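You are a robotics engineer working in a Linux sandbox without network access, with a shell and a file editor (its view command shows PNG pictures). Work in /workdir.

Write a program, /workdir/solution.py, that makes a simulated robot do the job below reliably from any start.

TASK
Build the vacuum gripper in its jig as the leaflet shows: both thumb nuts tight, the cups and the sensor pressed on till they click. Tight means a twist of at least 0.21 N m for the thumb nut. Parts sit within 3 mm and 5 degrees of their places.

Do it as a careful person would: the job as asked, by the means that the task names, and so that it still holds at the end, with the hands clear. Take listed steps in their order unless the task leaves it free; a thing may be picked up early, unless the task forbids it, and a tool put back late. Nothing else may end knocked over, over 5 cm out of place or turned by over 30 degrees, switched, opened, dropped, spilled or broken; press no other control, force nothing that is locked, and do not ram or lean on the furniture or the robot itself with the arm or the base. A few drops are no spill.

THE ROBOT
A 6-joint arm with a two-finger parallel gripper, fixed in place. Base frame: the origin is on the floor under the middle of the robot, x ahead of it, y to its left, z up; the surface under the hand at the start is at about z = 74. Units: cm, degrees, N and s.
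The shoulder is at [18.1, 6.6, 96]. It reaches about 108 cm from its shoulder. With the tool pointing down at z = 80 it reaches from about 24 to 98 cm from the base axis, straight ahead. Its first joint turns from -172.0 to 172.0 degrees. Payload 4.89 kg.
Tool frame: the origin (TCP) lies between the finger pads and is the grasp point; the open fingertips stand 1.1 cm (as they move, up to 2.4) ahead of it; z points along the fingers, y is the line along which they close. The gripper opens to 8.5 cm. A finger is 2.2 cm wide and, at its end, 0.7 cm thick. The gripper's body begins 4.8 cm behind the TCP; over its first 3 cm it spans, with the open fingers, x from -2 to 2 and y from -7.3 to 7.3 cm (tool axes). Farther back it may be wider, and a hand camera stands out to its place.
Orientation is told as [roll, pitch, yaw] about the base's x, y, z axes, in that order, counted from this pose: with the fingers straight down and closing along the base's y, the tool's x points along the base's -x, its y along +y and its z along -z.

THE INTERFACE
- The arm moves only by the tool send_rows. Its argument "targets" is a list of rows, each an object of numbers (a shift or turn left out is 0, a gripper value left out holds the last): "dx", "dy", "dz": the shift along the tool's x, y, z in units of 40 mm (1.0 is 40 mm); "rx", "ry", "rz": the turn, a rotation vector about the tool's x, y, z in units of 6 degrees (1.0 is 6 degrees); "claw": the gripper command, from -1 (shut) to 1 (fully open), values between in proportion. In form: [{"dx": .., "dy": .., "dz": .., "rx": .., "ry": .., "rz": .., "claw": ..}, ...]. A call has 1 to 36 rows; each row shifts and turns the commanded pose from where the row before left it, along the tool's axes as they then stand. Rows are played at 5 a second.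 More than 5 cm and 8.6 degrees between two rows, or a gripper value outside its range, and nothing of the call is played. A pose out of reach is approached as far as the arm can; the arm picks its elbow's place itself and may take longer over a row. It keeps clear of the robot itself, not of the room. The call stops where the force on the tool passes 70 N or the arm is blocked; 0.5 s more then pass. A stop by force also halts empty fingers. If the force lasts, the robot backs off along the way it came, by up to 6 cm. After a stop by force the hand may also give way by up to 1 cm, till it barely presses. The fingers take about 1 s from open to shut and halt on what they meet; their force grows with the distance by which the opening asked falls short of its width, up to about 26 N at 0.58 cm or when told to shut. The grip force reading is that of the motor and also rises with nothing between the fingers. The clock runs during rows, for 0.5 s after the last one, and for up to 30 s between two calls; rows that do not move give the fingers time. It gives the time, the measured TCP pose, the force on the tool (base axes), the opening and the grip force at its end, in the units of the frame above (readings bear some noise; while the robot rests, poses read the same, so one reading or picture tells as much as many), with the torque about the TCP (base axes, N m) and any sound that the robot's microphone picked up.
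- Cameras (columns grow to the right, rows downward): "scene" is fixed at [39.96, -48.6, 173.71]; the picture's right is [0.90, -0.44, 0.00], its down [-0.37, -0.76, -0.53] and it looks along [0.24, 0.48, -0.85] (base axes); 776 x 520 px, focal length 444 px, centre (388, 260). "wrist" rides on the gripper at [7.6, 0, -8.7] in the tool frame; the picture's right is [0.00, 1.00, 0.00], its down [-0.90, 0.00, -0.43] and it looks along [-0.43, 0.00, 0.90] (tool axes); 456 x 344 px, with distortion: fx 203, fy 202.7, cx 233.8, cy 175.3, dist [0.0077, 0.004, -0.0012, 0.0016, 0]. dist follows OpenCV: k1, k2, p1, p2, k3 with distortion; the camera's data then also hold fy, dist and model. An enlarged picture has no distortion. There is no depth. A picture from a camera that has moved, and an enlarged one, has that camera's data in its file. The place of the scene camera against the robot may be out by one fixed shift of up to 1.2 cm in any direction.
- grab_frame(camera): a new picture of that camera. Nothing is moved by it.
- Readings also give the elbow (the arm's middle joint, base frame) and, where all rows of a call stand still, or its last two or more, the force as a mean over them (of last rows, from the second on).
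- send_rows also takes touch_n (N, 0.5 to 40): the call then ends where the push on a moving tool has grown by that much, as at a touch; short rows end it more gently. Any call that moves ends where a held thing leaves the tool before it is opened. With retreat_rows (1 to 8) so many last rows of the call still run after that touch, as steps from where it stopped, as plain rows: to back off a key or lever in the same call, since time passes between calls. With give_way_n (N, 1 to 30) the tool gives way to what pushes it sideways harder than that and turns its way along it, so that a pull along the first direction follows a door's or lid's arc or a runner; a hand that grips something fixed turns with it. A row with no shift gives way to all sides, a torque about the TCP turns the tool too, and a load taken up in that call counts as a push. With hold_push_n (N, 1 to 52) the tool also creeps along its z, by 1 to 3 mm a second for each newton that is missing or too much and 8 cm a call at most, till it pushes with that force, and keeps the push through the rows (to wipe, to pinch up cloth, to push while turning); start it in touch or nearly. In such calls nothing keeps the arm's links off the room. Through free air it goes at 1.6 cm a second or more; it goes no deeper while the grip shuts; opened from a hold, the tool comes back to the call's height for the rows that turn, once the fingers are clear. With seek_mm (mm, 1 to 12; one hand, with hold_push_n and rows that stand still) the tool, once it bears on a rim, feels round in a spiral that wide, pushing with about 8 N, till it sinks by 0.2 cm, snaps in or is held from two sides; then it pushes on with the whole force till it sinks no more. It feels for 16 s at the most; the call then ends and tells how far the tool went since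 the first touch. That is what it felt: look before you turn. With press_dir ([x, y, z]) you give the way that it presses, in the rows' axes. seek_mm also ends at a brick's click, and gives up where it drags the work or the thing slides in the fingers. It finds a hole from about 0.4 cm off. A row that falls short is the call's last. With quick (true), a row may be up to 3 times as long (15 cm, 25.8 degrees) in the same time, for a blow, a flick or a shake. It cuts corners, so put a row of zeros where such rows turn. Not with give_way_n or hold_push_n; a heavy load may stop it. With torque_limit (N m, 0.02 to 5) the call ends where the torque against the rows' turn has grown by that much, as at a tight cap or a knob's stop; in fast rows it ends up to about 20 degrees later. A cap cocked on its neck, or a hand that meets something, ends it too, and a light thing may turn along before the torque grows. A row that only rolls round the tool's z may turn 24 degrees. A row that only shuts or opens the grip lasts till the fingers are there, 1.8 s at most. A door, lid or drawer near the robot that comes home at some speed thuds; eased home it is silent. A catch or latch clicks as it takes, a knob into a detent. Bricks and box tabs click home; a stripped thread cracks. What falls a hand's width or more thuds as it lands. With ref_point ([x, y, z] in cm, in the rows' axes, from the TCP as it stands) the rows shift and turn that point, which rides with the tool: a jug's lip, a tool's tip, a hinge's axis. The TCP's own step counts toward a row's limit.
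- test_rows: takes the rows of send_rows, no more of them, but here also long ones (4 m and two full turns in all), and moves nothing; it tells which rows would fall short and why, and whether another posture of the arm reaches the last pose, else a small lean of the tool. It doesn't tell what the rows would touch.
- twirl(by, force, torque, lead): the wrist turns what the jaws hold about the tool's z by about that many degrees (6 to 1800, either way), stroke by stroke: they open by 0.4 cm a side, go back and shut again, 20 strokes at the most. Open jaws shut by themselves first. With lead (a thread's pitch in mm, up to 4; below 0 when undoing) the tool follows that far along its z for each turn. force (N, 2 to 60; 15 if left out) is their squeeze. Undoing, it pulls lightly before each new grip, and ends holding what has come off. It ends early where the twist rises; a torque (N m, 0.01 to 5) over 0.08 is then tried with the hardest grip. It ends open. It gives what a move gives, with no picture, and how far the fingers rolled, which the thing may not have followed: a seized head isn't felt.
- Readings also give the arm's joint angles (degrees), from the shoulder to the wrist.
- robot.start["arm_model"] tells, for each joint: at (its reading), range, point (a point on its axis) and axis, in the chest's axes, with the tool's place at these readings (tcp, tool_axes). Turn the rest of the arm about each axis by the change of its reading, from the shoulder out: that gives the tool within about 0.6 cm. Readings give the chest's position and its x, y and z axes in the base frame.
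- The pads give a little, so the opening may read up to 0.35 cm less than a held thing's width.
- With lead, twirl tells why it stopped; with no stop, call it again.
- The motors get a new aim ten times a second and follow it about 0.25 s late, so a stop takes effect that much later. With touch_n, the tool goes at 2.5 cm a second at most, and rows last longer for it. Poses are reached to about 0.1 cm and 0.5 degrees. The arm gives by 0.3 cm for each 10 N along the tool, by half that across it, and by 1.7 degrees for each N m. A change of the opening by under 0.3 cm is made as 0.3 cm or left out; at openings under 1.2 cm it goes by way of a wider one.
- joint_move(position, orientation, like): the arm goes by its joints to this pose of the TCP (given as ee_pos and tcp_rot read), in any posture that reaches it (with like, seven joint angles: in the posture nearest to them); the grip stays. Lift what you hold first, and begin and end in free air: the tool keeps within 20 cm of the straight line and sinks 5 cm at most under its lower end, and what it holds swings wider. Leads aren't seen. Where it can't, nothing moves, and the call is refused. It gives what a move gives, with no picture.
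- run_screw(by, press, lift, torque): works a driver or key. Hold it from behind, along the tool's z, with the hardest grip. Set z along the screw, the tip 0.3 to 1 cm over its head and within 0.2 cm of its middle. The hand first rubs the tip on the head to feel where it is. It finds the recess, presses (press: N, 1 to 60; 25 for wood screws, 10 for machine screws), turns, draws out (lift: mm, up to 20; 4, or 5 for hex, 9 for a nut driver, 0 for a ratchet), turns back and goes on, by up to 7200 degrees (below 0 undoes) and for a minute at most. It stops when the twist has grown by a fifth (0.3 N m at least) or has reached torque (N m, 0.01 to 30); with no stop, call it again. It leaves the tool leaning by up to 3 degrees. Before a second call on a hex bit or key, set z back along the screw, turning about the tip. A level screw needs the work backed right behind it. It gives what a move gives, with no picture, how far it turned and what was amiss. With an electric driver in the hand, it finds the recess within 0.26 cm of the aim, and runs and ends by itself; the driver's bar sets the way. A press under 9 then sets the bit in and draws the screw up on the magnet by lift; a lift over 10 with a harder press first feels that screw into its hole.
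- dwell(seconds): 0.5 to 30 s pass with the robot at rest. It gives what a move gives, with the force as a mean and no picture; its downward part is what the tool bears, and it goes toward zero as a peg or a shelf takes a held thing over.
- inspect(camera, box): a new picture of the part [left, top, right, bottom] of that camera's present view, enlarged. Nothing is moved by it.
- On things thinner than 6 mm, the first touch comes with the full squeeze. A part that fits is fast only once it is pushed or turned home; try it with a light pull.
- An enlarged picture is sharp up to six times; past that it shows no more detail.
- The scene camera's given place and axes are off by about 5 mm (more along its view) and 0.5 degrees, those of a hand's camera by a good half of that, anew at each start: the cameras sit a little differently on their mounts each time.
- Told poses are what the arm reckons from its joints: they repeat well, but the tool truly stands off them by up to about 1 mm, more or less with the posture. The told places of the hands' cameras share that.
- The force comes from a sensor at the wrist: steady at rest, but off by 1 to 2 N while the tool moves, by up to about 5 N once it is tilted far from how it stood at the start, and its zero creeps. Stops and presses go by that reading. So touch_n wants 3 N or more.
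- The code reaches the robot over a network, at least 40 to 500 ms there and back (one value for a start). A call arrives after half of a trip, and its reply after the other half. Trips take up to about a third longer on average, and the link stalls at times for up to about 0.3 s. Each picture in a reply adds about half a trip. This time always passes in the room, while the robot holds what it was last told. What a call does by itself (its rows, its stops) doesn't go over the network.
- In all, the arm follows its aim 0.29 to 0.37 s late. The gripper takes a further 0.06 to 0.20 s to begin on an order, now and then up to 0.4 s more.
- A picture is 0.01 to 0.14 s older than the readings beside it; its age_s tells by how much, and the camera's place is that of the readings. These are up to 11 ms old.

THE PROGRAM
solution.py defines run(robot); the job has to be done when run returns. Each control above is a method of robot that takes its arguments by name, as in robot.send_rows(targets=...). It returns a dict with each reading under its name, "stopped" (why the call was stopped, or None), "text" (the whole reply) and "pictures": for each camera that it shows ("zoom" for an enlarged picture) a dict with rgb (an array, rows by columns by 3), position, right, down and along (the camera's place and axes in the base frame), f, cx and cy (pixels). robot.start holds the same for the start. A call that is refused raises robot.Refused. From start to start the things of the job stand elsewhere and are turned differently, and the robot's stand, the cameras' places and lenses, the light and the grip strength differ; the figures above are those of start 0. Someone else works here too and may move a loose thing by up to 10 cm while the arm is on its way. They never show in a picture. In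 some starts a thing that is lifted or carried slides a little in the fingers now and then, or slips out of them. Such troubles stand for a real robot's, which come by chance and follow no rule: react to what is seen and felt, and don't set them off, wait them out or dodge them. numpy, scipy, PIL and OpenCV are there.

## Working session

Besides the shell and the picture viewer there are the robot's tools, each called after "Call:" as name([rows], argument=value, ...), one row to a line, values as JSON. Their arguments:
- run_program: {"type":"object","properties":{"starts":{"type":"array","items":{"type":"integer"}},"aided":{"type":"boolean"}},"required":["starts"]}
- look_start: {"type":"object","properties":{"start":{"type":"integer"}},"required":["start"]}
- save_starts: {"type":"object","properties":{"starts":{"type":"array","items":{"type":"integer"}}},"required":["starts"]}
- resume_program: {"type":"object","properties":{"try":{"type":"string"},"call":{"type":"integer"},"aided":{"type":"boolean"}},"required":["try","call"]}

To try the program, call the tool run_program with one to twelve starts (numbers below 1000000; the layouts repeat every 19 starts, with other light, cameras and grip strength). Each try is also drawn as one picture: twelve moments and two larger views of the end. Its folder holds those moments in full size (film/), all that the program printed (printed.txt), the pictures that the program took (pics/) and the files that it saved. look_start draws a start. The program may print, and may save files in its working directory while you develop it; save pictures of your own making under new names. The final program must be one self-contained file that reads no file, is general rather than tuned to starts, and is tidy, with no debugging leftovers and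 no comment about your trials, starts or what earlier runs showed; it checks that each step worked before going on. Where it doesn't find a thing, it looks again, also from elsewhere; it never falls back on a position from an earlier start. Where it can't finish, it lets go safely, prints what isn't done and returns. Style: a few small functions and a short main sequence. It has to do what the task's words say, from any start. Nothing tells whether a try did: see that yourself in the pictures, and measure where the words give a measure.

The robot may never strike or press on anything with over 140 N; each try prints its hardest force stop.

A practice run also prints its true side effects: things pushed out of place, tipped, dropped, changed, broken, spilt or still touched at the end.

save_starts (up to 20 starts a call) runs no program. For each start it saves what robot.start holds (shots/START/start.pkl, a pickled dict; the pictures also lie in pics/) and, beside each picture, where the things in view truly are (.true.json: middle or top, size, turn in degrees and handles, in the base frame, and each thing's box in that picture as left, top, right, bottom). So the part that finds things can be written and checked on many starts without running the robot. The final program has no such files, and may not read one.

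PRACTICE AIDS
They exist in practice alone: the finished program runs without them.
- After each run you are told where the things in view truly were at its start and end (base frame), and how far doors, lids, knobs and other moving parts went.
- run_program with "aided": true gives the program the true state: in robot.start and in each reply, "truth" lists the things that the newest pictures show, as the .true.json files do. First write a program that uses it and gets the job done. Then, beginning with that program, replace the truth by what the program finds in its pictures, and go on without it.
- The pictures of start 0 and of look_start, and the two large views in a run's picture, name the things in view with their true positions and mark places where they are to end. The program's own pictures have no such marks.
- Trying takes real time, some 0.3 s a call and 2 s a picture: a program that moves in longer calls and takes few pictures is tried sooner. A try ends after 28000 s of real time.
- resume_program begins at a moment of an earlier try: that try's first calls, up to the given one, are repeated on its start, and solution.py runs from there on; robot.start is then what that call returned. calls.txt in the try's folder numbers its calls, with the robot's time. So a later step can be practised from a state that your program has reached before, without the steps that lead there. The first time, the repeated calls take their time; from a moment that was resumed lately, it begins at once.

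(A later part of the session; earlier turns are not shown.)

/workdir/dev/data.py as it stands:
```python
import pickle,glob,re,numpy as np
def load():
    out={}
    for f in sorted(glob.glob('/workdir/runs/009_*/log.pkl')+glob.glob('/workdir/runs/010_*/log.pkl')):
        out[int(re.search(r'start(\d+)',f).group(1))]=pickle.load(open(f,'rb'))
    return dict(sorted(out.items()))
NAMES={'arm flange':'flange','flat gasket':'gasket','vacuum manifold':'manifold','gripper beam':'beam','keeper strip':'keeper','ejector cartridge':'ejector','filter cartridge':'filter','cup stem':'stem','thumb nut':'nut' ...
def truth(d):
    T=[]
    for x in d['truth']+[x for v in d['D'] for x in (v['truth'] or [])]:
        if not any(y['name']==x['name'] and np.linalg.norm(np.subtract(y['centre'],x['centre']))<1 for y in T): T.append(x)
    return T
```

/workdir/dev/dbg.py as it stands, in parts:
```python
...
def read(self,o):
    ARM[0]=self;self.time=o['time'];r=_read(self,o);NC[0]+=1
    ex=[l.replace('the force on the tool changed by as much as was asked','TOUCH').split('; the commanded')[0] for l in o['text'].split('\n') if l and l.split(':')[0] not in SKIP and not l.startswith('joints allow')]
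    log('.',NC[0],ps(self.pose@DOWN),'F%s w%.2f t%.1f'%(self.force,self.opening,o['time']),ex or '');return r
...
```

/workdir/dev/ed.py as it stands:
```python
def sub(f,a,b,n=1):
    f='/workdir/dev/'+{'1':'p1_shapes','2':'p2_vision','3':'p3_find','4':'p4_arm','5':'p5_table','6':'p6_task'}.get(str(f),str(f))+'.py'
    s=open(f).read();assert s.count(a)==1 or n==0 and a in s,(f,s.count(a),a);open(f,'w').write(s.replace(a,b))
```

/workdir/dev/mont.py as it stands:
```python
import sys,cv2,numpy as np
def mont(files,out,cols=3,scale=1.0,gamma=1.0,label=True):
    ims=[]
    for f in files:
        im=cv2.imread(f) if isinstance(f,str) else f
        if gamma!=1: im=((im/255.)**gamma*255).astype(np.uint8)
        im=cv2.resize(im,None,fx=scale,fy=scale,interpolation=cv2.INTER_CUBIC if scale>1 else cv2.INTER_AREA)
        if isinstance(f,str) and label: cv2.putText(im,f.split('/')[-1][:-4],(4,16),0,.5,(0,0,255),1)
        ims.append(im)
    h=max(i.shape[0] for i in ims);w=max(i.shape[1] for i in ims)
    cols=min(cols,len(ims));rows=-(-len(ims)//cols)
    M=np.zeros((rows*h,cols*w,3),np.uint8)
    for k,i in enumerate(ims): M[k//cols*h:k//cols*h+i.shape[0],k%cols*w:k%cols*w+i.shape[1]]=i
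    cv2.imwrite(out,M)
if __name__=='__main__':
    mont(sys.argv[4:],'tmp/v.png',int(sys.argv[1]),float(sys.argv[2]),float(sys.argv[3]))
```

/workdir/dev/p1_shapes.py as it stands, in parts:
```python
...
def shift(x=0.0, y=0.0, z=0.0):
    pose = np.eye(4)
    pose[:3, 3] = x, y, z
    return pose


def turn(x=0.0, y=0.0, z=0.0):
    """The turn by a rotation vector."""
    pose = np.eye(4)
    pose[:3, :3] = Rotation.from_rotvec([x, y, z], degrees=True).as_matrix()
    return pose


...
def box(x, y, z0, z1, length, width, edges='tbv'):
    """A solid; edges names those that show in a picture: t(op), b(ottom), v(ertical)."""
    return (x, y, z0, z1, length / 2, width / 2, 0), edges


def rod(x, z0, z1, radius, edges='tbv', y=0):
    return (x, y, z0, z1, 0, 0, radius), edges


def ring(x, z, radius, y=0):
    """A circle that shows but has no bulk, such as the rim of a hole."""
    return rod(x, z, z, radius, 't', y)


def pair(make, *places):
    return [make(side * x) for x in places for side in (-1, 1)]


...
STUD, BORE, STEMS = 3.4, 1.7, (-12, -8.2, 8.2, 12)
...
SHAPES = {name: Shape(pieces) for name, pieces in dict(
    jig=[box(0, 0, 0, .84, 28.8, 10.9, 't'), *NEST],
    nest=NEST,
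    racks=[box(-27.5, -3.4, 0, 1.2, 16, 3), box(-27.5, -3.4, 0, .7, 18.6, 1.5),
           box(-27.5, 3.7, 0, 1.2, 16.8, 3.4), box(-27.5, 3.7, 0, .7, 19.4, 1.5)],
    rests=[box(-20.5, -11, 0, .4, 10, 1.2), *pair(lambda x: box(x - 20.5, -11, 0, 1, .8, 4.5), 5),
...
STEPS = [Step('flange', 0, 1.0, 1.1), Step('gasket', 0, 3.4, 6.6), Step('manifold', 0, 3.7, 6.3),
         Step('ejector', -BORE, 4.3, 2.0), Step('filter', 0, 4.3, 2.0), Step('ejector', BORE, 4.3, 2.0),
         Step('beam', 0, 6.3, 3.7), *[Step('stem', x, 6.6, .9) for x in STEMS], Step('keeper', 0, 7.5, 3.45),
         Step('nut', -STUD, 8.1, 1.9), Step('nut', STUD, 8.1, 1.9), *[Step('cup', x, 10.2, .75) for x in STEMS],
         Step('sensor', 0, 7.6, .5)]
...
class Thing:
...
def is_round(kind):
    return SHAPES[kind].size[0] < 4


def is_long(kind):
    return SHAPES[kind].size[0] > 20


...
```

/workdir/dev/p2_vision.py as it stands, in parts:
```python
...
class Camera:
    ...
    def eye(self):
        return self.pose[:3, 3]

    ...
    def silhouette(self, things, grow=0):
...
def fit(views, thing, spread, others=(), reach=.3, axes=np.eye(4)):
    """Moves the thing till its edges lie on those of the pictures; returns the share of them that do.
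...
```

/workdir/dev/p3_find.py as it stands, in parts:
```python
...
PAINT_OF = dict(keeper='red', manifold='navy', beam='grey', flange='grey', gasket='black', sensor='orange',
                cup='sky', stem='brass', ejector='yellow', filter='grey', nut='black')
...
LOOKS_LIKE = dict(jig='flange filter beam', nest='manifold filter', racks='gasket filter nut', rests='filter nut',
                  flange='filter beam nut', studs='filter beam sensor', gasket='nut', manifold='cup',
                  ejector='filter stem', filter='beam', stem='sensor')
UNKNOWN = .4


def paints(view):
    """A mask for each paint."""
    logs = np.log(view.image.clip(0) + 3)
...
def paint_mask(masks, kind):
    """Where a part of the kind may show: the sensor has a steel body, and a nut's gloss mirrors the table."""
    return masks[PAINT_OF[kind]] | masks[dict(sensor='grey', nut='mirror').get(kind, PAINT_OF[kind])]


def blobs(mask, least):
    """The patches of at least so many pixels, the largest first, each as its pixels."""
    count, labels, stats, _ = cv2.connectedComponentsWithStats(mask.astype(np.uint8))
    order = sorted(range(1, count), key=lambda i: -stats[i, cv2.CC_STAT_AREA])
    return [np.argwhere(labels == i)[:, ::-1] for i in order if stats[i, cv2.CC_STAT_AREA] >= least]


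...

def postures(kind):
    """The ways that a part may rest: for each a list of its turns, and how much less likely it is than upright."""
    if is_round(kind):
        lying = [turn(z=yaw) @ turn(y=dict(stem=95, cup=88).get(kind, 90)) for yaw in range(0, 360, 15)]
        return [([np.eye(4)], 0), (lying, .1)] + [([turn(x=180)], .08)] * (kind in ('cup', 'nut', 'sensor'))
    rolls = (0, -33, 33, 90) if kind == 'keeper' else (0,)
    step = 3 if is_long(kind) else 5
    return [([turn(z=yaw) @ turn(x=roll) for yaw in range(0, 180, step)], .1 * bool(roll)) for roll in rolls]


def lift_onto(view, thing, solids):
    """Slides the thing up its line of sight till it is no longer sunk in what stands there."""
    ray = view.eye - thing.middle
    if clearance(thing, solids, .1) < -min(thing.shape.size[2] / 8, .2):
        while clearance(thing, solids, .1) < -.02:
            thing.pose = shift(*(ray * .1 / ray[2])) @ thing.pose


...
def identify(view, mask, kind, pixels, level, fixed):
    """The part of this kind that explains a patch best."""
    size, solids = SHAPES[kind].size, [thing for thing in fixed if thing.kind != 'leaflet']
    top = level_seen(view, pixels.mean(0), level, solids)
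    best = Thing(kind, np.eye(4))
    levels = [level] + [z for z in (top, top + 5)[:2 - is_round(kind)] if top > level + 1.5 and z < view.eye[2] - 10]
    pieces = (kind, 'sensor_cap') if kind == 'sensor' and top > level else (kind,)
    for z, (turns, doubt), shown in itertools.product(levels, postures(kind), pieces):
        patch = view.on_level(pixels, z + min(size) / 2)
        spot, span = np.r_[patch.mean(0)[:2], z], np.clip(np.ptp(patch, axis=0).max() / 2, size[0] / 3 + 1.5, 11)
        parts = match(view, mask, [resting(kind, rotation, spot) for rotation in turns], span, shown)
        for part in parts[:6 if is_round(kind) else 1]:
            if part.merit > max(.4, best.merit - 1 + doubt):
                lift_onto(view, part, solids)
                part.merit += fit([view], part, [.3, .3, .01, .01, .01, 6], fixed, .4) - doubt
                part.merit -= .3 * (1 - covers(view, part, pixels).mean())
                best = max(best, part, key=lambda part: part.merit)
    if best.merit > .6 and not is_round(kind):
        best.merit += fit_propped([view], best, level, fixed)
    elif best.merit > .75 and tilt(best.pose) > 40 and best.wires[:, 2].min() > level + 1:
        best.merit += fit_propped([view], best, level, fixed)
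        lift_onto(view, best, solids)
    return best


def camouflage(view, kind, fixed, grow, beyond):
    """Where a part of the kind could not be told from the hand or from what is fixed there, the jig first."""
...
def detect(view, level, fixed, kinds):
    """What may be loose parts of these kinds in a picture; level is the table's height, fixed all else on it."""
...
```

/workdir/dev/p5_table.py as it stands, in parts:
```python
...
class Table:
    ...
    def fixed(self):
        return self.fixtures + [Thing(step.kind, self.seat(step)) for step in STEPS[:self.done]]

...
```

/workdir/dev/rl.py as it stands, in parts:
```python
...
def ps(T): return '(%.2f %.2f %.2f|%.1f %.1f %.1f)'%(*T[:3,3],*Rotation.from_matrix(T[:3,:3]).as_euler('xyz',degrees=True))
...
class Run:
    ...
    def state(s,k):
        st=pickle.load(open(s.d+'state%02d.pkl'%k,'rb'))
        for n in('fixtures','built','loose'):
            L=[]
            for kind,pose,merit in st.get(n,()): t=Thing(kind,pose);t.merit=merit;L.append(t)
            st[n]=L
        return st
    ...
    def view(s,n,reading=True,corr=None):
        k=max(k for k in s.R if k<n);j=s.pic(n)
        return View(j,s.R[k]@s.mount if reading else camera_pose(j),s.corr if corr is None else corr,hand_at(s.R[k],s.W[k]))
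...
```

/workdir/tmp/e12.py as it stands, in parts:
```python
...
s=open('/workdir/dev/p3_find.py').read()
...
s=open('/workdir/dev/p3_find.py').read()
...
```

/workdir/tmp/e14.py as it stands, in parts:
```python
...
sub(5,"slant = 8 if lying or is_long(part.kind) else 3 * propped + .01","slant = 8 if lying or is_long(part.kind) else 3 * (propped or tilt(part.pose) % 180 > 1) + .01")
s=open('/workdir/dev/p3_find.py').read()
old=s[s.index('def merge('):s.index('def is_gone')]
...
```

```bash
cd /workdir; f(){ echo "== $1"; sed -n "$2,$3p" runs/033_start$1/log.txt | grep -E "DROPPED|update|> (examine|scan_jig|survey|size_up)|< examine|fit measure" | grep -v "+  - $" | cut -c1-230 | head -$4; }; f 2 1100 1291 14; f 3 320 499 14; f 3 1550 1639 8; f 4 1060 1151 8; f 4 2730 2823 10
```

```text
== 2
 > examine  stem(54.01 -30.00 73.97|-0.0 0.2 -0.0) m1.70 0.00 t1338 r1560
  update d224 + stem(53.94 -29.95 73.96|0.0 0.0 -0.0) m2.07 - 
 < examine stem(53.94 -29.95 73.96|0.0 0.0 -0.0) m2.07 
 > size_up  stem(53.94 -29.95 73.96|0.0 0.0 -0.0) m2.07  t1340 r1562
  fit measure stem 0.72 d [ 0.03 -0.07  0.  ] [ 0. -0. -0.] (53.97 -30.02 73.96|0.0 -0.0 -0.0) d225
  DROPPED stem (69.40 -7.71 85.76|0.3 0.3 88.8)
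 > examine  filter(65.19 -23.78 77.19|-0.2 90.0 0.0) m1.18 t1384 r1610
  update d237 + cup(58.48 -19.67 73.99|-0.0 0.0 0.0) m2.03 stem(66.72 -19.69 81.46|-0.0 -0.0 -0.0) m1.50 stem(66.92 -16.51 81.46|0.0 -0.0 0.0) m1.28 - 
 < examine None 
 > examine  stem(66.72 -19.69 81.46|-0.0 -0.0 -0.0) m1.50 -85.00 t1391 r1624
  update d238 + stem(66.94 -16.35 81.46|-0.0 -0.0 -0.0) m1.34 - 
  update d239 + cup(74.33 -62.55 73.99|-0.0 0.0 -0.0) m1.85 stem(66.66 -16.50 81.46|-0.0 0.0 -0.0) m1.36 stem(66.92 -19.83 81.46|-0.0 -0.0 0.0) m1.28 - 
 < examine None 
 > examine  stem(66.66 -16.50 81.46|-0.0 0.0 -0.0) m1.36 75.00 t1403 r1635
== 3
  DROPPED filter (68.83 -8.66 85.14|0.1 -0.1 90.5)
  update d074 + ejector(85.59 -7.95 74.62|-1.2 90.0 100.6) m1.83 - 
 > survey  7 34 t311 r332
  update d079 + stem(57.83 -47.40 73.99|0.0 -0.0 0.0) m1.83 - 
  update d080 + cup(60.19 -17.76 74.02|0.0 -0.0 0.0) m2.01 nut(62.56 0.59 74.02|-0.0 0.0 -0.0) m1.94 filter(71.56 -13.36 79.62|0.0 -0.0 0.0) m1.20 - 
  update d088 + sensor(79.49 -48.11 74.02|0.0 0.0 0.0) m1.77 - 
 > examine  filter(71.56 -13.36 79.62|0.0 -0.0 0.0) m1.20 80.00 t336 r362
  update d090 + nut(62.53 0.67 74.02|-0.0 0.0 -0.0) m1.95 filter(71.68 -13.32 80.22|0.0 -0.0 0.0) m1.24 - 
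 < examine None 
 > examine  filter(71.68 -13.32 80.22|0.0 -0.0 0.0) m1.24 80.00 t352 r376
  update d092 + filter(71.70 -13.47 79.62|-0.0 0.0 0.0) m1.43 - 
 < examine None 
 > examine  filter(71.70 -13.47 79.62|-0.0 0.0 0.0) m1.43 80.00 t361 r385
  update d094 + filter(71.59 -13.27 80.22|-0.0 0.0 -0.0) m1.14 - 
== 3
  update d312 + nut(87.13 -12.77 75.40|-0.7 90.0 0.0) m1.40 - 
 < examine None 
 > examine  nut(87.13 -12.77 75.40|-0.7 90.0 0.0) m1.40 0.65 t1525 r1589
  update d314 + nut(87.12 -12.88 75.40|-4.6 90.0 0.0) m1.38 - 
 < examine None 
 > examine  nut(87.12 -12.88 75.40|-4.6 90.0 0.0) m1.38 4.63 t1532 r1597
  update d316 + nut(87.16 -12.84 75.40|-3.8 90.0 0.0) m1.42 - 
 < examine None 
== 4
 > examine  stem(80.42 21.60 75.81|-180.0 85.0 -77.0) m1.27 13.00 t869 r933
  update d225 + stem(80.44 21.62 75.81|-180.0 85.0 -76.7) m1.31 - 
 < examine None 
 > examine  stem(80.44 21.62 75.81|-180.0 85.0 -76.7) m1.31 13.31 t876 r941
  update d227 + stem(80.42 21.63 75.81|-180.0 85.0 -77.2) m1.24 - 
 < examine None 
 > examine  stem(80.42 21.63 75.81|-180.0 85.0 -77.2) m1.24 12.79 t882 r947
  update d229 + stem(80.45 21.61 75.81|-180.0 85.0 -76.5) m1.22 - 
== 4
  DROPPED sensor (73.51 11.61 87.05|0.1 0.2 88.6)
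 > survey  7 34 t2493 r2778
 > scan_jig  t2515 r2799
 > survey  -7 42 t2525 r2809
 > survey  0 28 t2548 r2834
```

```bash
cd /workdir && g(){ sed -n "$2,$3p" runs/033_start$1/log.txt | grep -A400 DROPPED | grep -oE "update d[0-9]+" | sed 's/update //' | sed -n "$4" | sed "s#.*#runs/033_start$1/&_update.jpg#"; }; python3 dev/mont.py 4 .75 0.8 $(g 2 1100 1291 '1p;13p;15p;16p') $(g 3 320 499 '1p;10p;11p;12p') runs/033_start3/d311_update.jpg runs/033_start3/d312_update.jpg runs/033_start4/d224_update.jpg runs/033_start4/d225_update.jpg $(g 4 2730 2823 '1p;3p;10p;11p')
```

```text
(no output)
```

View /workdir/tmp/v.png

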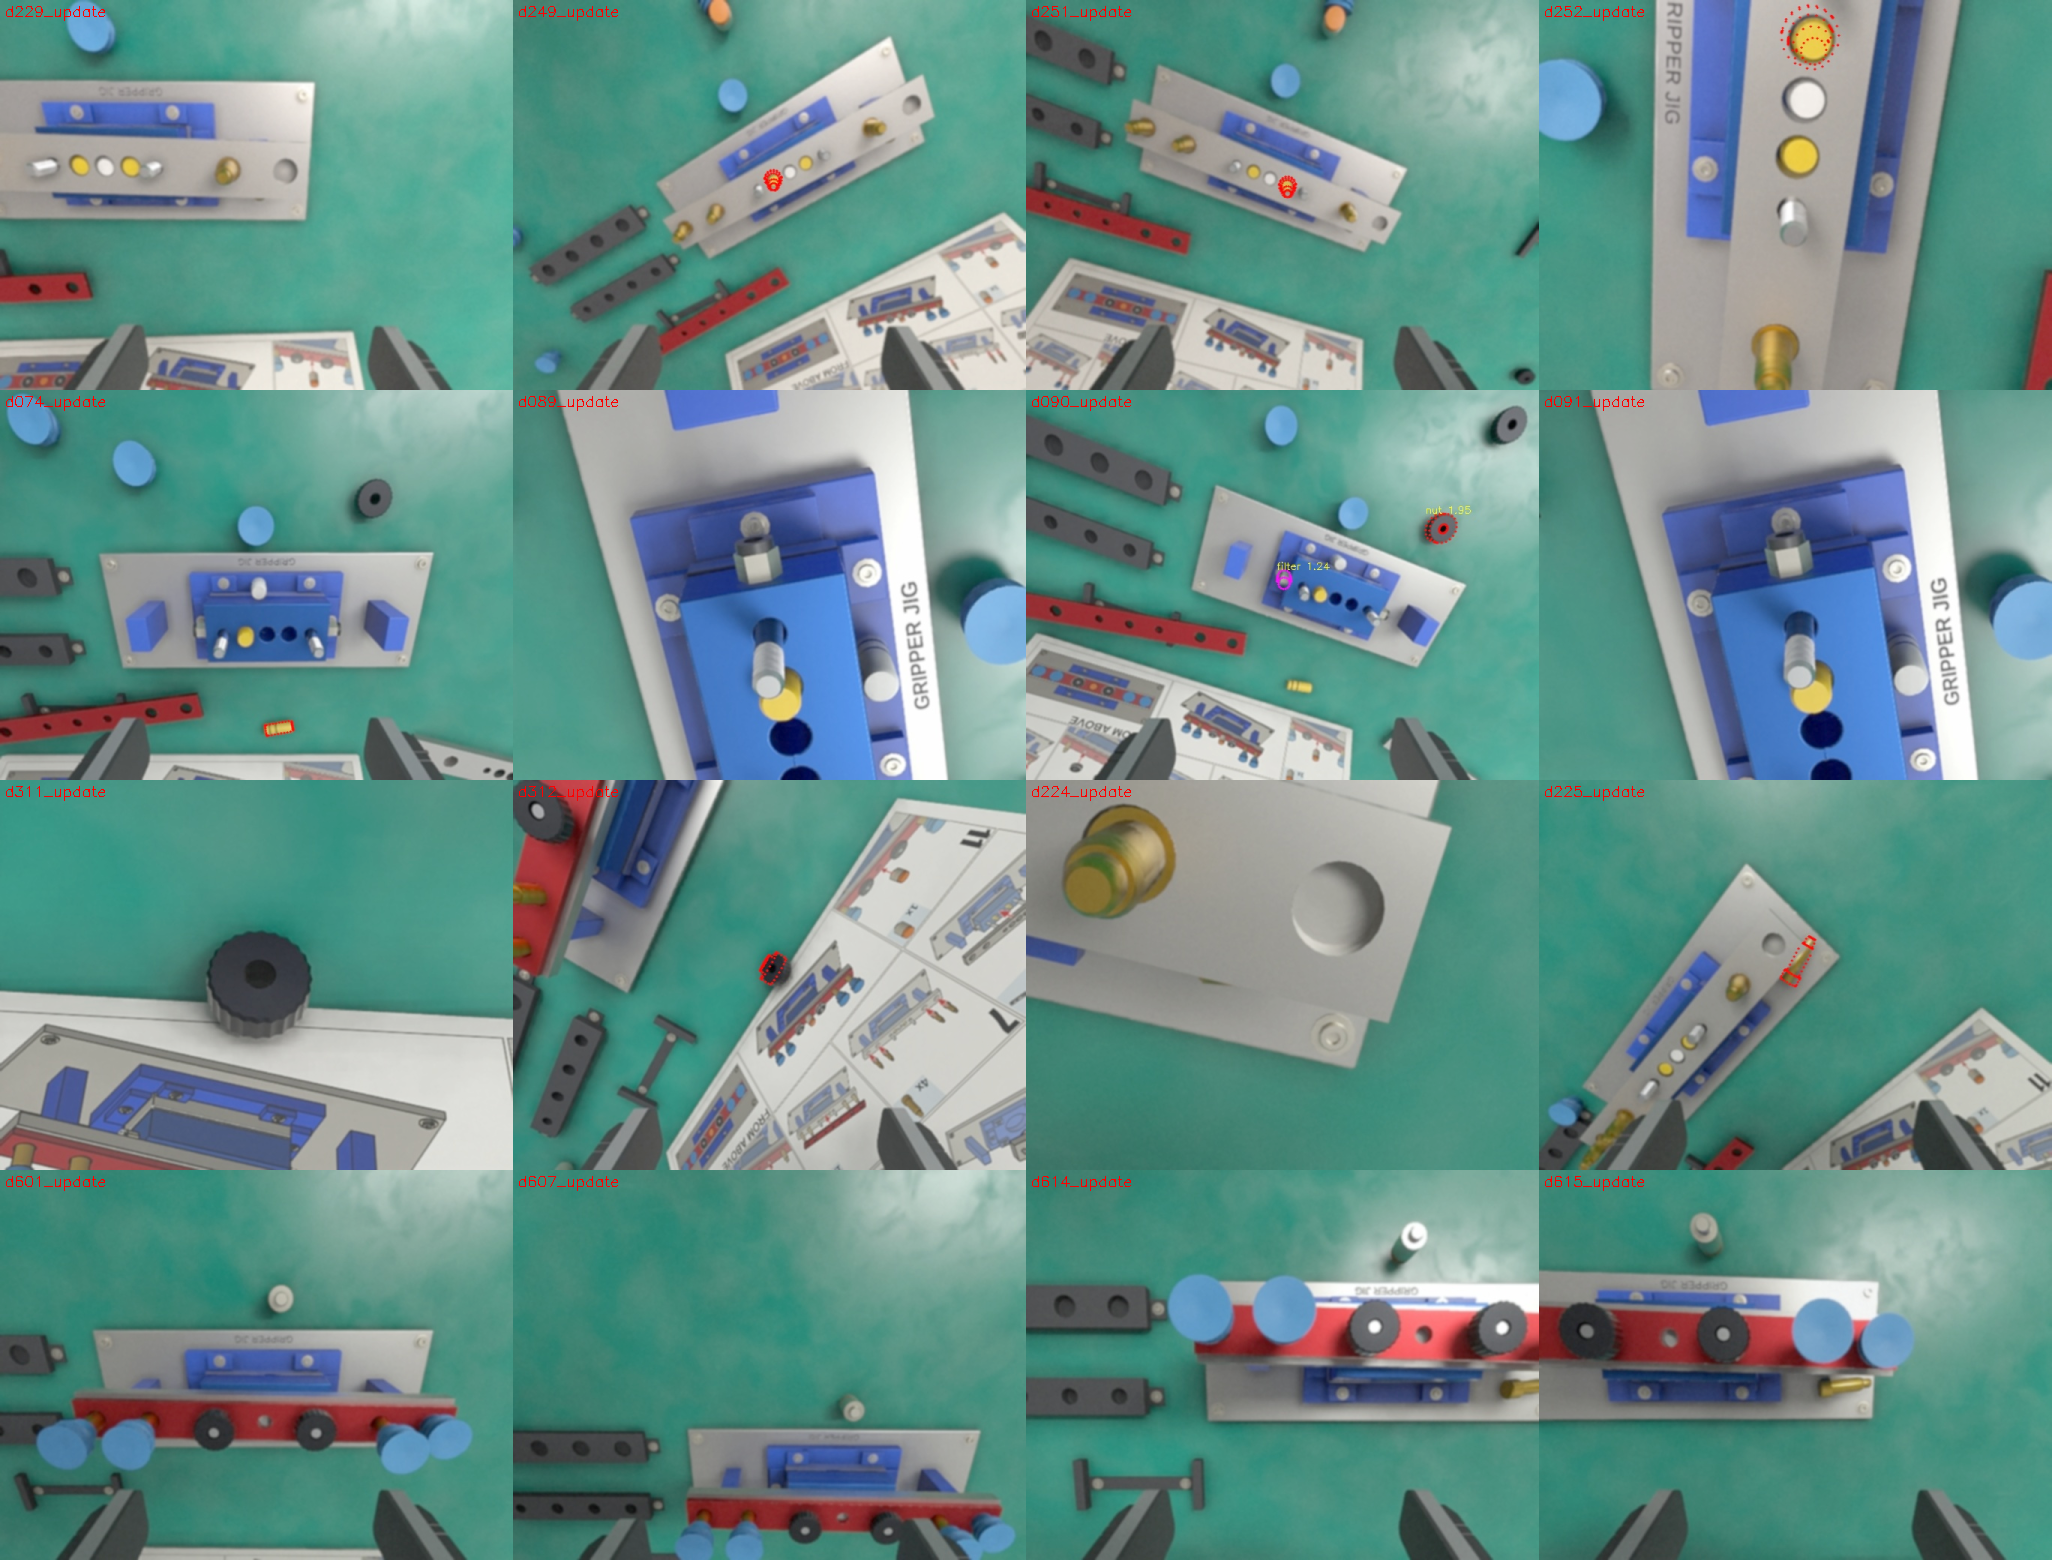

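```bash
cd /workdir && mkdir -p bak/v6_rake && cp dev/p*.py bak/v6_rake/
python3 - <<'E'
import sys;sys.path.insert(0,'dev')
from ed import sub
# bright steel bits and cartridge tops
sub(1,'''    studs=pair(lambda x: rod(x, 2.38, 9, .4), STUD),
''','')
sub(1,'''    nest=NEST,
''','''    nest=NEST,
    steel=[*pair(lambda x: rod(x, 3.4, 10, .5), STUD), *pair(lambda x: box(x, 0, 4.3, 5.7, 1.3, 1.4), 5.35),
           *[rod(x, 2.5, 2.7, .5, y=y) for x, y in SCREWS]],
''')
sub(1,'''NEST = [box(0, 0, .84, 1.97, 13.15, 7.97), ring(0, 1.97, 2.25),
        *pair(lambda x: box(x, 0, .84, 6.25, 1.55, 2.75), 10.08),
        *pair(lambda x: box(x, 0, 1.97, 2.57, 1.35, 4.07, 't'), 5.655), *pair(lambda x: ring(x, 2.68, .464), 5.73),
        *[piece for x in (-3.615, 3.615) for side in (-1, 1) for piece in
          (box(x, side * 3.21, 1.97, 2.57, 2.02, 1.255, 't'), ring(x, 2.68, .464, side * 3.286))]]
''','''SCREWS = [(-5.73, 0), (5.73, 0), *itertools.product((-3.615, 3.615), (-3.286, 3.286))]
NEST = [box(0, 0, .84, 1.97, 13.15, 7.97), ring(0, 1.97, 2.25), *[ring(x, 2.68, .464, y) for x, y in SCREWS],
        *pair(lambda x: box(x, 0, .84, 6.25, 1.55, 2.75), 10.08),
        *pair(lambda x: box(x, 0, 1.97, 2.57, 1.35, 4.07, 't'), 5.655),
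        *[box(x, y, 1.97, 2.57, 2.02, 1.255, 't') for x in (-3.615, 3.615) for y in (-3.21, 3.21)]]
''')
sub(3,'''LOOKS_LIKE = dict(jig='flange filter beam', nest='manifold filter', racks='gasket filter nut', rests='filter nut',
                  flange='filter beam nut', studs='filter beam sensor', gasket='nut', manifold='cup',
''','''LOOKS_LIKE = dict(jig='flange filter beam', nest='manifold', racks='gasket filter nut', rests='filter nut',
                  flange='filter beam nut', steel='filter beam sensor', gasket='nut', manifold='cup',
''')
sub(3,'''    studs = [Thing('studs', thing.pose) for thing in fixed if thing.kind == 'flange']
    for thing in (fixed[0], Thing('nest', fixed[0].pose), *fixed[1:], *studs, view.hand):
''','''    jig, *rest = sorted(fixed, key=lambda thing: thing.kind == 'ejector')  # the ejectors show through the beam
    for thing in (jig, Thing('nest', jig.pose), *rest, Thing('steel', jig.pose), view.hand):
''')
E
grep -n "studs" dev/p*.py; cat tmp/det.py | head -40
```

```text
dev/p6_task.py:6:PITCH, THREAD = 1.25, .8  # the studs' pitch in mm; how far above its seat a nut takes the thread
import sys,time;sys.path.insert(0,'dev')
import data,mont,pickle
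exec(''.join(open(f'dev/{f}.py').read() for f in('p1_shapes','p2_vision','p3_find')))
A=data.load();C=pickle.load(open('tmp/cal.pkl','rb'));R={};ims=[]
COUNT=dict(ejector=2,stem=4,nut=2,cup=4)
def judge(p,T):
    m=[i for i,x in enumerate(T) if data.NAMES[x['name']]==p.kind and norm(p.middle-x['centre'])<1.2 and abs(tilt(p.pose)-x['tilt'])<25]
    return m[0] if m else -1 if p.kind in('cup','sensor') and tilt(p.pose)<5 else None
for k,d in A.items():
    if len(sys.argv)>1 and str(k) not in sys.argv[1:]: continue
    t0=time.time()
    Vs=[View(v['pic'],np.eye(4),Thing('hand',v['pose'],hand_shape(8.5))) for v in d['D']]
    jig=find_jig(Vs[0],74);leaf=find_leaflet(Vs[:1],jig);l2=find_leaflet(Vs[7:9],jig)
    fixed=[jig,Thing('racks',jig.pose),Thing('rests',jig.pose),leaf]
    T=data.truth(d);good=[];bad=[];known=[]
    for vi,V in enumerate(Vs[2:]):
        found=detect(V,74,fixed);known=merge(known,found)
        for p in found:
            p.rec=(p.kind,vi,p.middle.round(1).tolist(),round(tilt(p.pose)),round(p.cover,2),round(p.merit,2),round(float(p.olive),2))
            (bad if judge(p,T) is None else good).append(p.rec)
    hit=[judge(p,T) for p in known]
    print(k,'%.1fs'%(time.time()-t0),(leaf.pose-jig.pose)[:2,3].round(1),round(heading(leaf.pose),1),(l2.pose-leaf.pose)[:2,3].round(1),round(heading(l2.pose),1),len(known),'missed',[(T[i]['name'],T[i]['centre']) for i in range(len(T)) if i not in hit],'bad',[p.rec for p,h in zip(known,hit) if h is None])
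    R[k]=(good,bad)
for kind in PAINT_OF:
    g=np.array([r[4:] for k in R for r in R[k][0] if r[0]==kind]);b=np.array([r[4:] for k in R for r in R[k][1] if r[0]==kind]).reshape(-1,3)
    print(kind,len(g),np.percentile(g,[2,15,50,98],axis=0).T.round(2).tolist() if len(g) else '','bad',len(b),np.percentile(b,[5,50,100],axis=0).T.round(2).tolist() if len(b) else '')
```

```bash
cd /workdir && python3 - <<'E'
import sys;sys.path.insert(0,'dev')
from ed import sub
sub(1,'''    steel=[*pair(lambda x: rod(x, 3.4, 10, .5), STUD), *pair(lambda x: box(x, 0, 4.3, 5.7, 1.3, 1.4), 5.35),
           *[rod(x, 2.5, 2.7, .5, y=y) for x, y in SCREWS]],
''','''    bright_spots=[*pair(lambda x: rod(x, 3.4, 10, .45), STUD), *pair(lambda x: box(x, 0, 4.3, 5.7, 1.2, 1.3), 5.35),
                  *pair(lambda x: rod(x, 7.3, 7.5, .6), BORE), *[rod(x, 2.5, 2.7, .5, y=y) for x, y in SCREWS]],
''')
sub(3,'''                  flange='filter beam nut', steel='filter beam sensor', gasket='nut', manifold='cup',
                  ejector='filter stem', filter='beam', stem='sensor')
''','''                  flange='filter beam nut', gasket='nut', manifold='cup', ejector='filter stem', filter='beam',
                  stem='sensor', bright_spots='filter beam sensor stem')
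''')
sub(3,'''    jig, *rest = sorted(fixed, key=lambda thing: thing.kind == 'ejector')  # the ejectors show through the beam
    for thing in (jig, Thing('nest', jig.pose), *rest, Thing('steel', jig.pose), view.hand):
        alike = thing.kind in (kind, 'leaflet', 'hand') or kind in LOOKS_LIKE.get(thing.kind, '')
        beyond = beyond | view.silhouette([thing], grow) if alike else beyond & ~view.silhouette([thing])
    return beyond
''','''    jig, *rest = fixed
    for thing in (jig, Thing('nest', jig.pose), *rest, Thing('bright_spots', jig.pose), view.hand):
        if thing.kind in (kind, 'leaflet', 'hand') or kind in LOOKS_LIKE.get(thing.kind, ''):
            beyond = beyond | view.silhouette([thing], grow)
        elif thing.kind != 'bright_spots':
            beyond = beyond & ~view.silhouette([thing])
    return beyond
''')
# sensor on its head, leaning parts
sub(3,'''    found = []
    for kind in filter(kinds.__contains__, PAINT_OF):
        unknown = camouflage(view, kind, fixed, grow, table == 0)
        unknown |= view.silhouette([part for part in found if part.kind != 'stem'], grow)
        mask = np.where(unknown, UNKNOWN, masks[PAINT_OF[kind]] | paint_mask(masks, kind) & ~view.silhouette(fixed))
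        least = (.12 if kind in ('sensor', 'nut') else .25) * min(SHAPES[kind].size[:2].prod(), 30) * scale ** 2
        for pixels in blobs(masks[PAINT_OF[kind]] & ~unknown, least):
            while len(pixels) > least:
                part = identify(view, mask, kind, pixels, level, fixed)
''','''    found, bare = [], ~view.silhouette(fixed)
    searches = [(kind, masks[paint], postures(kind)) for kind, paint in PAINT_OF.items() if kind in kinds]
    if kinds == {'sensor'}:  # on its head it shows no paint; nothing else that is grey lies loose by now
        searches.append(('sensor', masks['grey'] & ~view.silhouette(fixed, grow), [([turn(x=180)], .1)]))
    for kind, paint, ways in searches:
        unknown = camouflage(view, kind, fixed, grow, table == 0)
        unknown |= view.silhouette([part for part in found if part.kind != 'stem'], grow)
        mask = np.where(unknown, UNKNOWN, paint | paint_mask(masks, kind) & bare)
        least = (.12 if kind in ('sensor', 'nut') else .25) * min(SHAPES[kind].size[:2].prod(), 30) * scale ** 2
        for pixels in blobs(paint & ~unknown, least):
            while len(pixels) > least:
                part = identify(view, mask, kind, ways, pixels, level, fixed)
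''')
sub(3,'''def identify(view, mask, kind, pixels, level, fixed):
    """The part of this kind that explains a patch best."""''','''def identify(view, mask, kind, ways, pixels, level, fixed):
    """The part of this kind, resting in one of the ways, that explains a patch best."""''')
sub(3,'itertools.product(levels, postures(kind), pieces)','itertools.product(levels, ways, pieces)')
E
cat > tmp/t_d33.py <<'E'
exec(open('dev/rl.py').read())
import time
_id=identify;VERB=[0]
def identify(*a):
    p=_id(*a)
    if VERB[0]: print('      id',a[2],len(a[4]),ps(p.pose),'%.2f'%p.merit)
    return p
def test(run,done,ds,kinds=None):
    r=Run(run);st=r.state(done)
    fixed=st['fixtures']+[Thing(s.kind,st['stack']@shift(s.x,0,s.z)) for s in STEPS[:done]]
    for d in ds:
        t0=time.time();v=r.view(r.D[d]);F=detect(v,r.level,fixed,kinds or {s.kind for s in STEPS[done:]})
        print(run,d,'%.1fs'%(time.time()-t0),' '.join('%s%s %.2f'%(p.kind,ps(p.pose),p.merit) for p in F),flush=True)
if __name__=='__main__':
    test('033_start2',10,(237,249,251,252),{'stem'})
    test('033_start3',4,(74,80,89,90,91),{'filter'})
    test('033_start4',18,range(601,620))
    VERB[0]=1;test('033_start3',13,(311,312),{'nut'})
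E
python3 tmp/t_d33.py
```

```text
033_start2 237 0.0s 
033_start2 249 0.0s 
033_start2 251 0.0s 
033_start2 252 0.0s 
033_start3 74 0.3s filter(68.98 -8.58 76.02|0.0 0.0 -0.0) 1.67
033_start3 80 0.1s 
033_start3 89 0.3s filter(68.90 -8.63 76.02|-0.0 0.0 0.0) 1.32
033_start3 90 0.4s filter(69.02 -8.53 75.97|0.0 -0.0 0.0) 1.55
033_start3 91 0.3s filter(68.97 -8.52 75.95|-0.0 -0.0 -0.0) 1.34
033_start4 601 0.2s sensor(69.07 13.16 77.09|-180.0 -0.0 0.0) 1.90
033_start4 602 0.0s 
033_start4 603 0.0s 
033_start4 604 0.1s 
033_start4 605 0.1s 
033_start4 606 0.0s 
033_start4 607 0.0s 
033_start4 608 0.0s 
033_start4 609 0.0s 
033_start4 610 0.0s 
033_start4 611 0.0s 
033_start4 612 0.0s 
033_start4 613 0.0s 
033_start4 614 0.1s 
033_start4 615 0.1s sensor(68.96 13.17 77.09|-180.0 0.0 -0.0) 1.51
033_start4 616 0.5s sensor(69.09 13.22 77.09|180.0 0.0 -0.0) 1.57
033_start4 617 0.2s sensor(69.12 13.17 77.09|-180.0 0.0 -0.0) 1.68
033_start4 618 0.0s 
033_start4 619 0.0s 
      id nut 4557 (88.22 -12.76 74.02|-0.0 -0.0 -0.0) 0.96
033_start3 311 0.2s 
      id nut 3107 (74.02 -15.03 77.10|-1.0 90.0 -19.8) 0.34
      id nut 337 (87.13 -12.77 75.40|-0.7 90.0 0.0) 1.31
      id nut 301 (74.79 -15.90 76.30|-90.2 90.0 0.0) 0.49
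033_start3 312 0.6s nut(87.13 -12.77 75.40|-0.7 90.0 0.0) 1.40
```

```bash
cd /workdir && python3 - <<'E'
import sys;sys.path.insert(0,'dev')
from ed import sub
f='dev/p3_find.py';s=open(f).read()
a=s.index('def postures(kind):');b=s.index('def lift_onto(')
s=s[:a]+'''def postures(kind):
    """The ways that a part may rest."""
    if is_round(kind):
        lying = [turn(z=yaw) @ turn(y=dict(stem=95, cup=88).get(kind, 90)) for yaw in range(0, 360, 15)]
        leaning = [turn(z=yaw) @ turn(y=35) for yaw in range(0, 360, 30)]
        ways = [Posture([np.eye(4)], 0), Posture(lying, .1), Posture(leaning, .25, 10)]
        return ways + [ON_ITS_HEAD] * (kind in ('cup', 'nut', 'sensor'))
    yaws = range(0, 180, 3 if is_long(kind) else 5)
    return [Posture([turn(z=yaw) @ turn(x=roll) for yaw in yaws], .1 * bool(roll))
            for roll in ((0, -33, 33, 90) if kind == 'keeper' else (0,))]


'''+s[b:]
open(f,'w').write(s)
sub(3,'UNKNOWN = .4\n','''UNKNOWN = .4
# A way to rest: the turns that it allows, how much less likely it is than upright, and how unsure its tilt is.
Posture = namedtuple('Posture', 'turns doubt give', defaults=[.01])
ON_ITS_HEAD = Posture([turn(x=180)], .08)
''')
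sub(3,'[([turn(x=180)], .1)]','[ON_ITS_HEAD]')
sub(3,'for z, (turns, doubt), shown in','for z, (turns, doubt, give), shown in')
sub(3,'fit([view], part, [.3, .3, .01, .01, .01, 6], fixed, .4) - doubt','fit([view], part, [.3, .3, .01, give, give, 6], fixed, .4) - doubt')
E
cat > tmp/t_d34.py <<'E'
exec(open('tmp/t_d33.py').read().split("\nif __name__")[0])
VERB[0]=1;test('033_start3',13,(309,310,311,312,313,314),{'nut'})
E
python3 tmp/t_d34.py; python3 - <<'E'
import json,glob
E
grep -n "truth nut" runs/033_start3/log.txt | tail -2 | cut -c1-200
```

```text
      id nut 4594 (88.22 -12.74 74.02|-0.0 -0.0 -0.0) 0.97
033_start3 309 0.4s 
      id nut 1993 (73.88 -15.06 77.10|17.2 90.0 0.0) 0.32
      id nut 1148 (74.10 -15.03 77.20|17.2 90.0 0.0) 0.54
      id nut 330 (87.13 -12.85 75.40|0.5 90.0 3.8) 1.31
      id nut 200 (0.00 0.00 0.00|0.0 0.0 0.0) 0.00
033_start3 310 1.2s nut(87.13 -12.85 75.40|0.5 90.0 3.8) 1.40
      id nut 4557 (88.22 -12.76 74.02|-0.0 -0.0 -0.0) 0.96
033_start3 311 0.4s 
      id nut 3107 (74.02 -15.03 77.10|-1.0 90.0 -19.8) 0.34
      id nut 337 (87.13 -12.77 75.40|-0.7 90.0 0.0) 1.31
      id nut 301 (74.79 -15.90 76.30|-90.2 90.0 0.0) 0.49
033_start3 312 0.8s nut(87.13 -12.77 75.40|-0.7 90.0 0.0) 1.40
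      id nut 4607 (88.24 -12.76 74.02|0.0 0.0 0.0) 0.99
033_start3 313 0.4s 
      id nut 3072 (73.78 -15.05 76.50|-0.7 90.0 -33.5) 0.34
      id nut 334 (87.12 -12.88 75.40|-4.6 90.0 0.0) 1.29
      id nut 197 (0.00 0.00 0.00|0.0 0.0 0.0) 0.00
033_start3 314 0.3s nut(87.12 -12.88 75.40|-4.6 90.0 0.0) 1.38
1476:  truth nut [([88.5, -12.8, 75.2], 45, -31.0), ([52.7, 1.7, 74.7], 0, -126.0)]
1483:  truth nut [([88.5, -12.8, 75.2], 45, -31.0), ([52.7, 1.7, 74.7], 0, -126.0)]
```

```bash
cd /workdir && cat > tmp/t_d35.py <<'E'
exec(open('tmp/t_d33.py').read().split("\nif __name__")[0])
_fit=fit;_m=match
def match(view,mask,g,span,shown=None):
    r=_m(view,mask,g,span,shown);print('  match',ps(r[0].pose),'%.2f'%r[0].merit);return r
def fit(views,p,*a,**k):
    m=p.merit;s=ps(p.pose);r=_fit(views,p,*a,**k);print('    fit',s,'->',ps(p.pose),'%.2f + %.2f'%(m,r));return r
VERB[0]=1;test('033_start3',13,(311,),{'nut'})
r=Run('033_start3');st=r.state(13);print(ps(st['fixtures'][-1].pose))
E
python3 tmp/t_d35.py
```

```text
  match (88.34 -12.76 74.02|0.0 0.0 0.0) 0.53
    fit (88.34 -12.76 74.02|0.0 0.0 0.0) -> (88.22 -12.76 74.02|-0.0 -0.0 -0.0) 0.53 + 0.43
  match (87.26 -13.14 75.40|-15.0 90.0 0.0) 0.68
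    fit (87.26 -13.14 75.40|-15.0 90.0 0.0) -> (87.13 -13.03 75.40|-15.3 90.0 0.0) 0.68 + 0.23
    fit (87.23 -12.76 75.40|-0.0 90.0 0.0) -> (87.13 -12.76 75.40|-0.1 90.0 0.0) 0.64 + 0.28
    fit (88.84 -12.77 75.40|165.0 90.0 0.0) -> (88.85 -12.64 75.40|-0.5 90.0 -167.1) 0.63 + 0.20
    fit (87.26 -12.57 75.40|15.0 90.0 0.0) -> (87.15 -12.49 75.40|13.3 90.0 0.0) 0.62 + 0.23
    fit (87.33 -13.51 75.40|-30.0 90.0 0.0) -> (87.21 -13.39 75.40|-31.7 90.0 0.0) 0.62 + 0.23
    fit (88.86 -12.95 75.40|-180.0 90.0 0.0) -> (88.99 -12.75 75.40|179.6 90.0 0.0) 0.62 + 0.22
  match (87.79 -12.55 74.48|0.0 35.0 -30.0) 0.58
    fit (87.79 -12.55 74.48|0.0 35.0 -30.0) -> (87.76 -12.46 74.51|-2.6 38.0 -31.1) 0.58 + 0.35
    fit (87.79 -13.16 74.48|0.0 35.0 30.0) -> (87.81 -13.08 74.49|-2.1 35.7 29.2) 0.57 + 0.35
    fit (87.94 -13.31 74.48|0.0 35.0 60.0) -> (88.05 -13.25 74.50|-0.9 37.0 59.6) 0.56 + 0.38
    fit (88.55 -13.31 74.48|0.0 35.0 120.0) -> (88.60 -13.21 74.47|2.5 33.1 120.8) 0.55 + 0.52
    fit (87.74 -12.76 74.48|0.0 35.0 0.0) -> (87.66 -12.72 74.50|1.8 37.5 0.7) 0.55 + 0.44
    fit (88.90 -13.16 74.48|0.0 35.0 150.0) -> (88.94 -13.09 74.49|-4.5 35.5 148.4) 0.54 + 0.41
  match (88.54 -12.76 75.45|180.0 0.0 0.0) 0.53
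    fit (88.54 -12.76 75.45|180.0 0.0 0.0) -> (88.60 -12.75 75.45|-180.0 -0.0 -0.0) 0.53 + 0.28
      id nut 4557 (88.22 -12.76 74.02|-0.0 -0.0 -0.0) 0.96
033_start3 311 0.5s 
(89.57 -18.11 74.00|0.0 -61.0 0.1)
```

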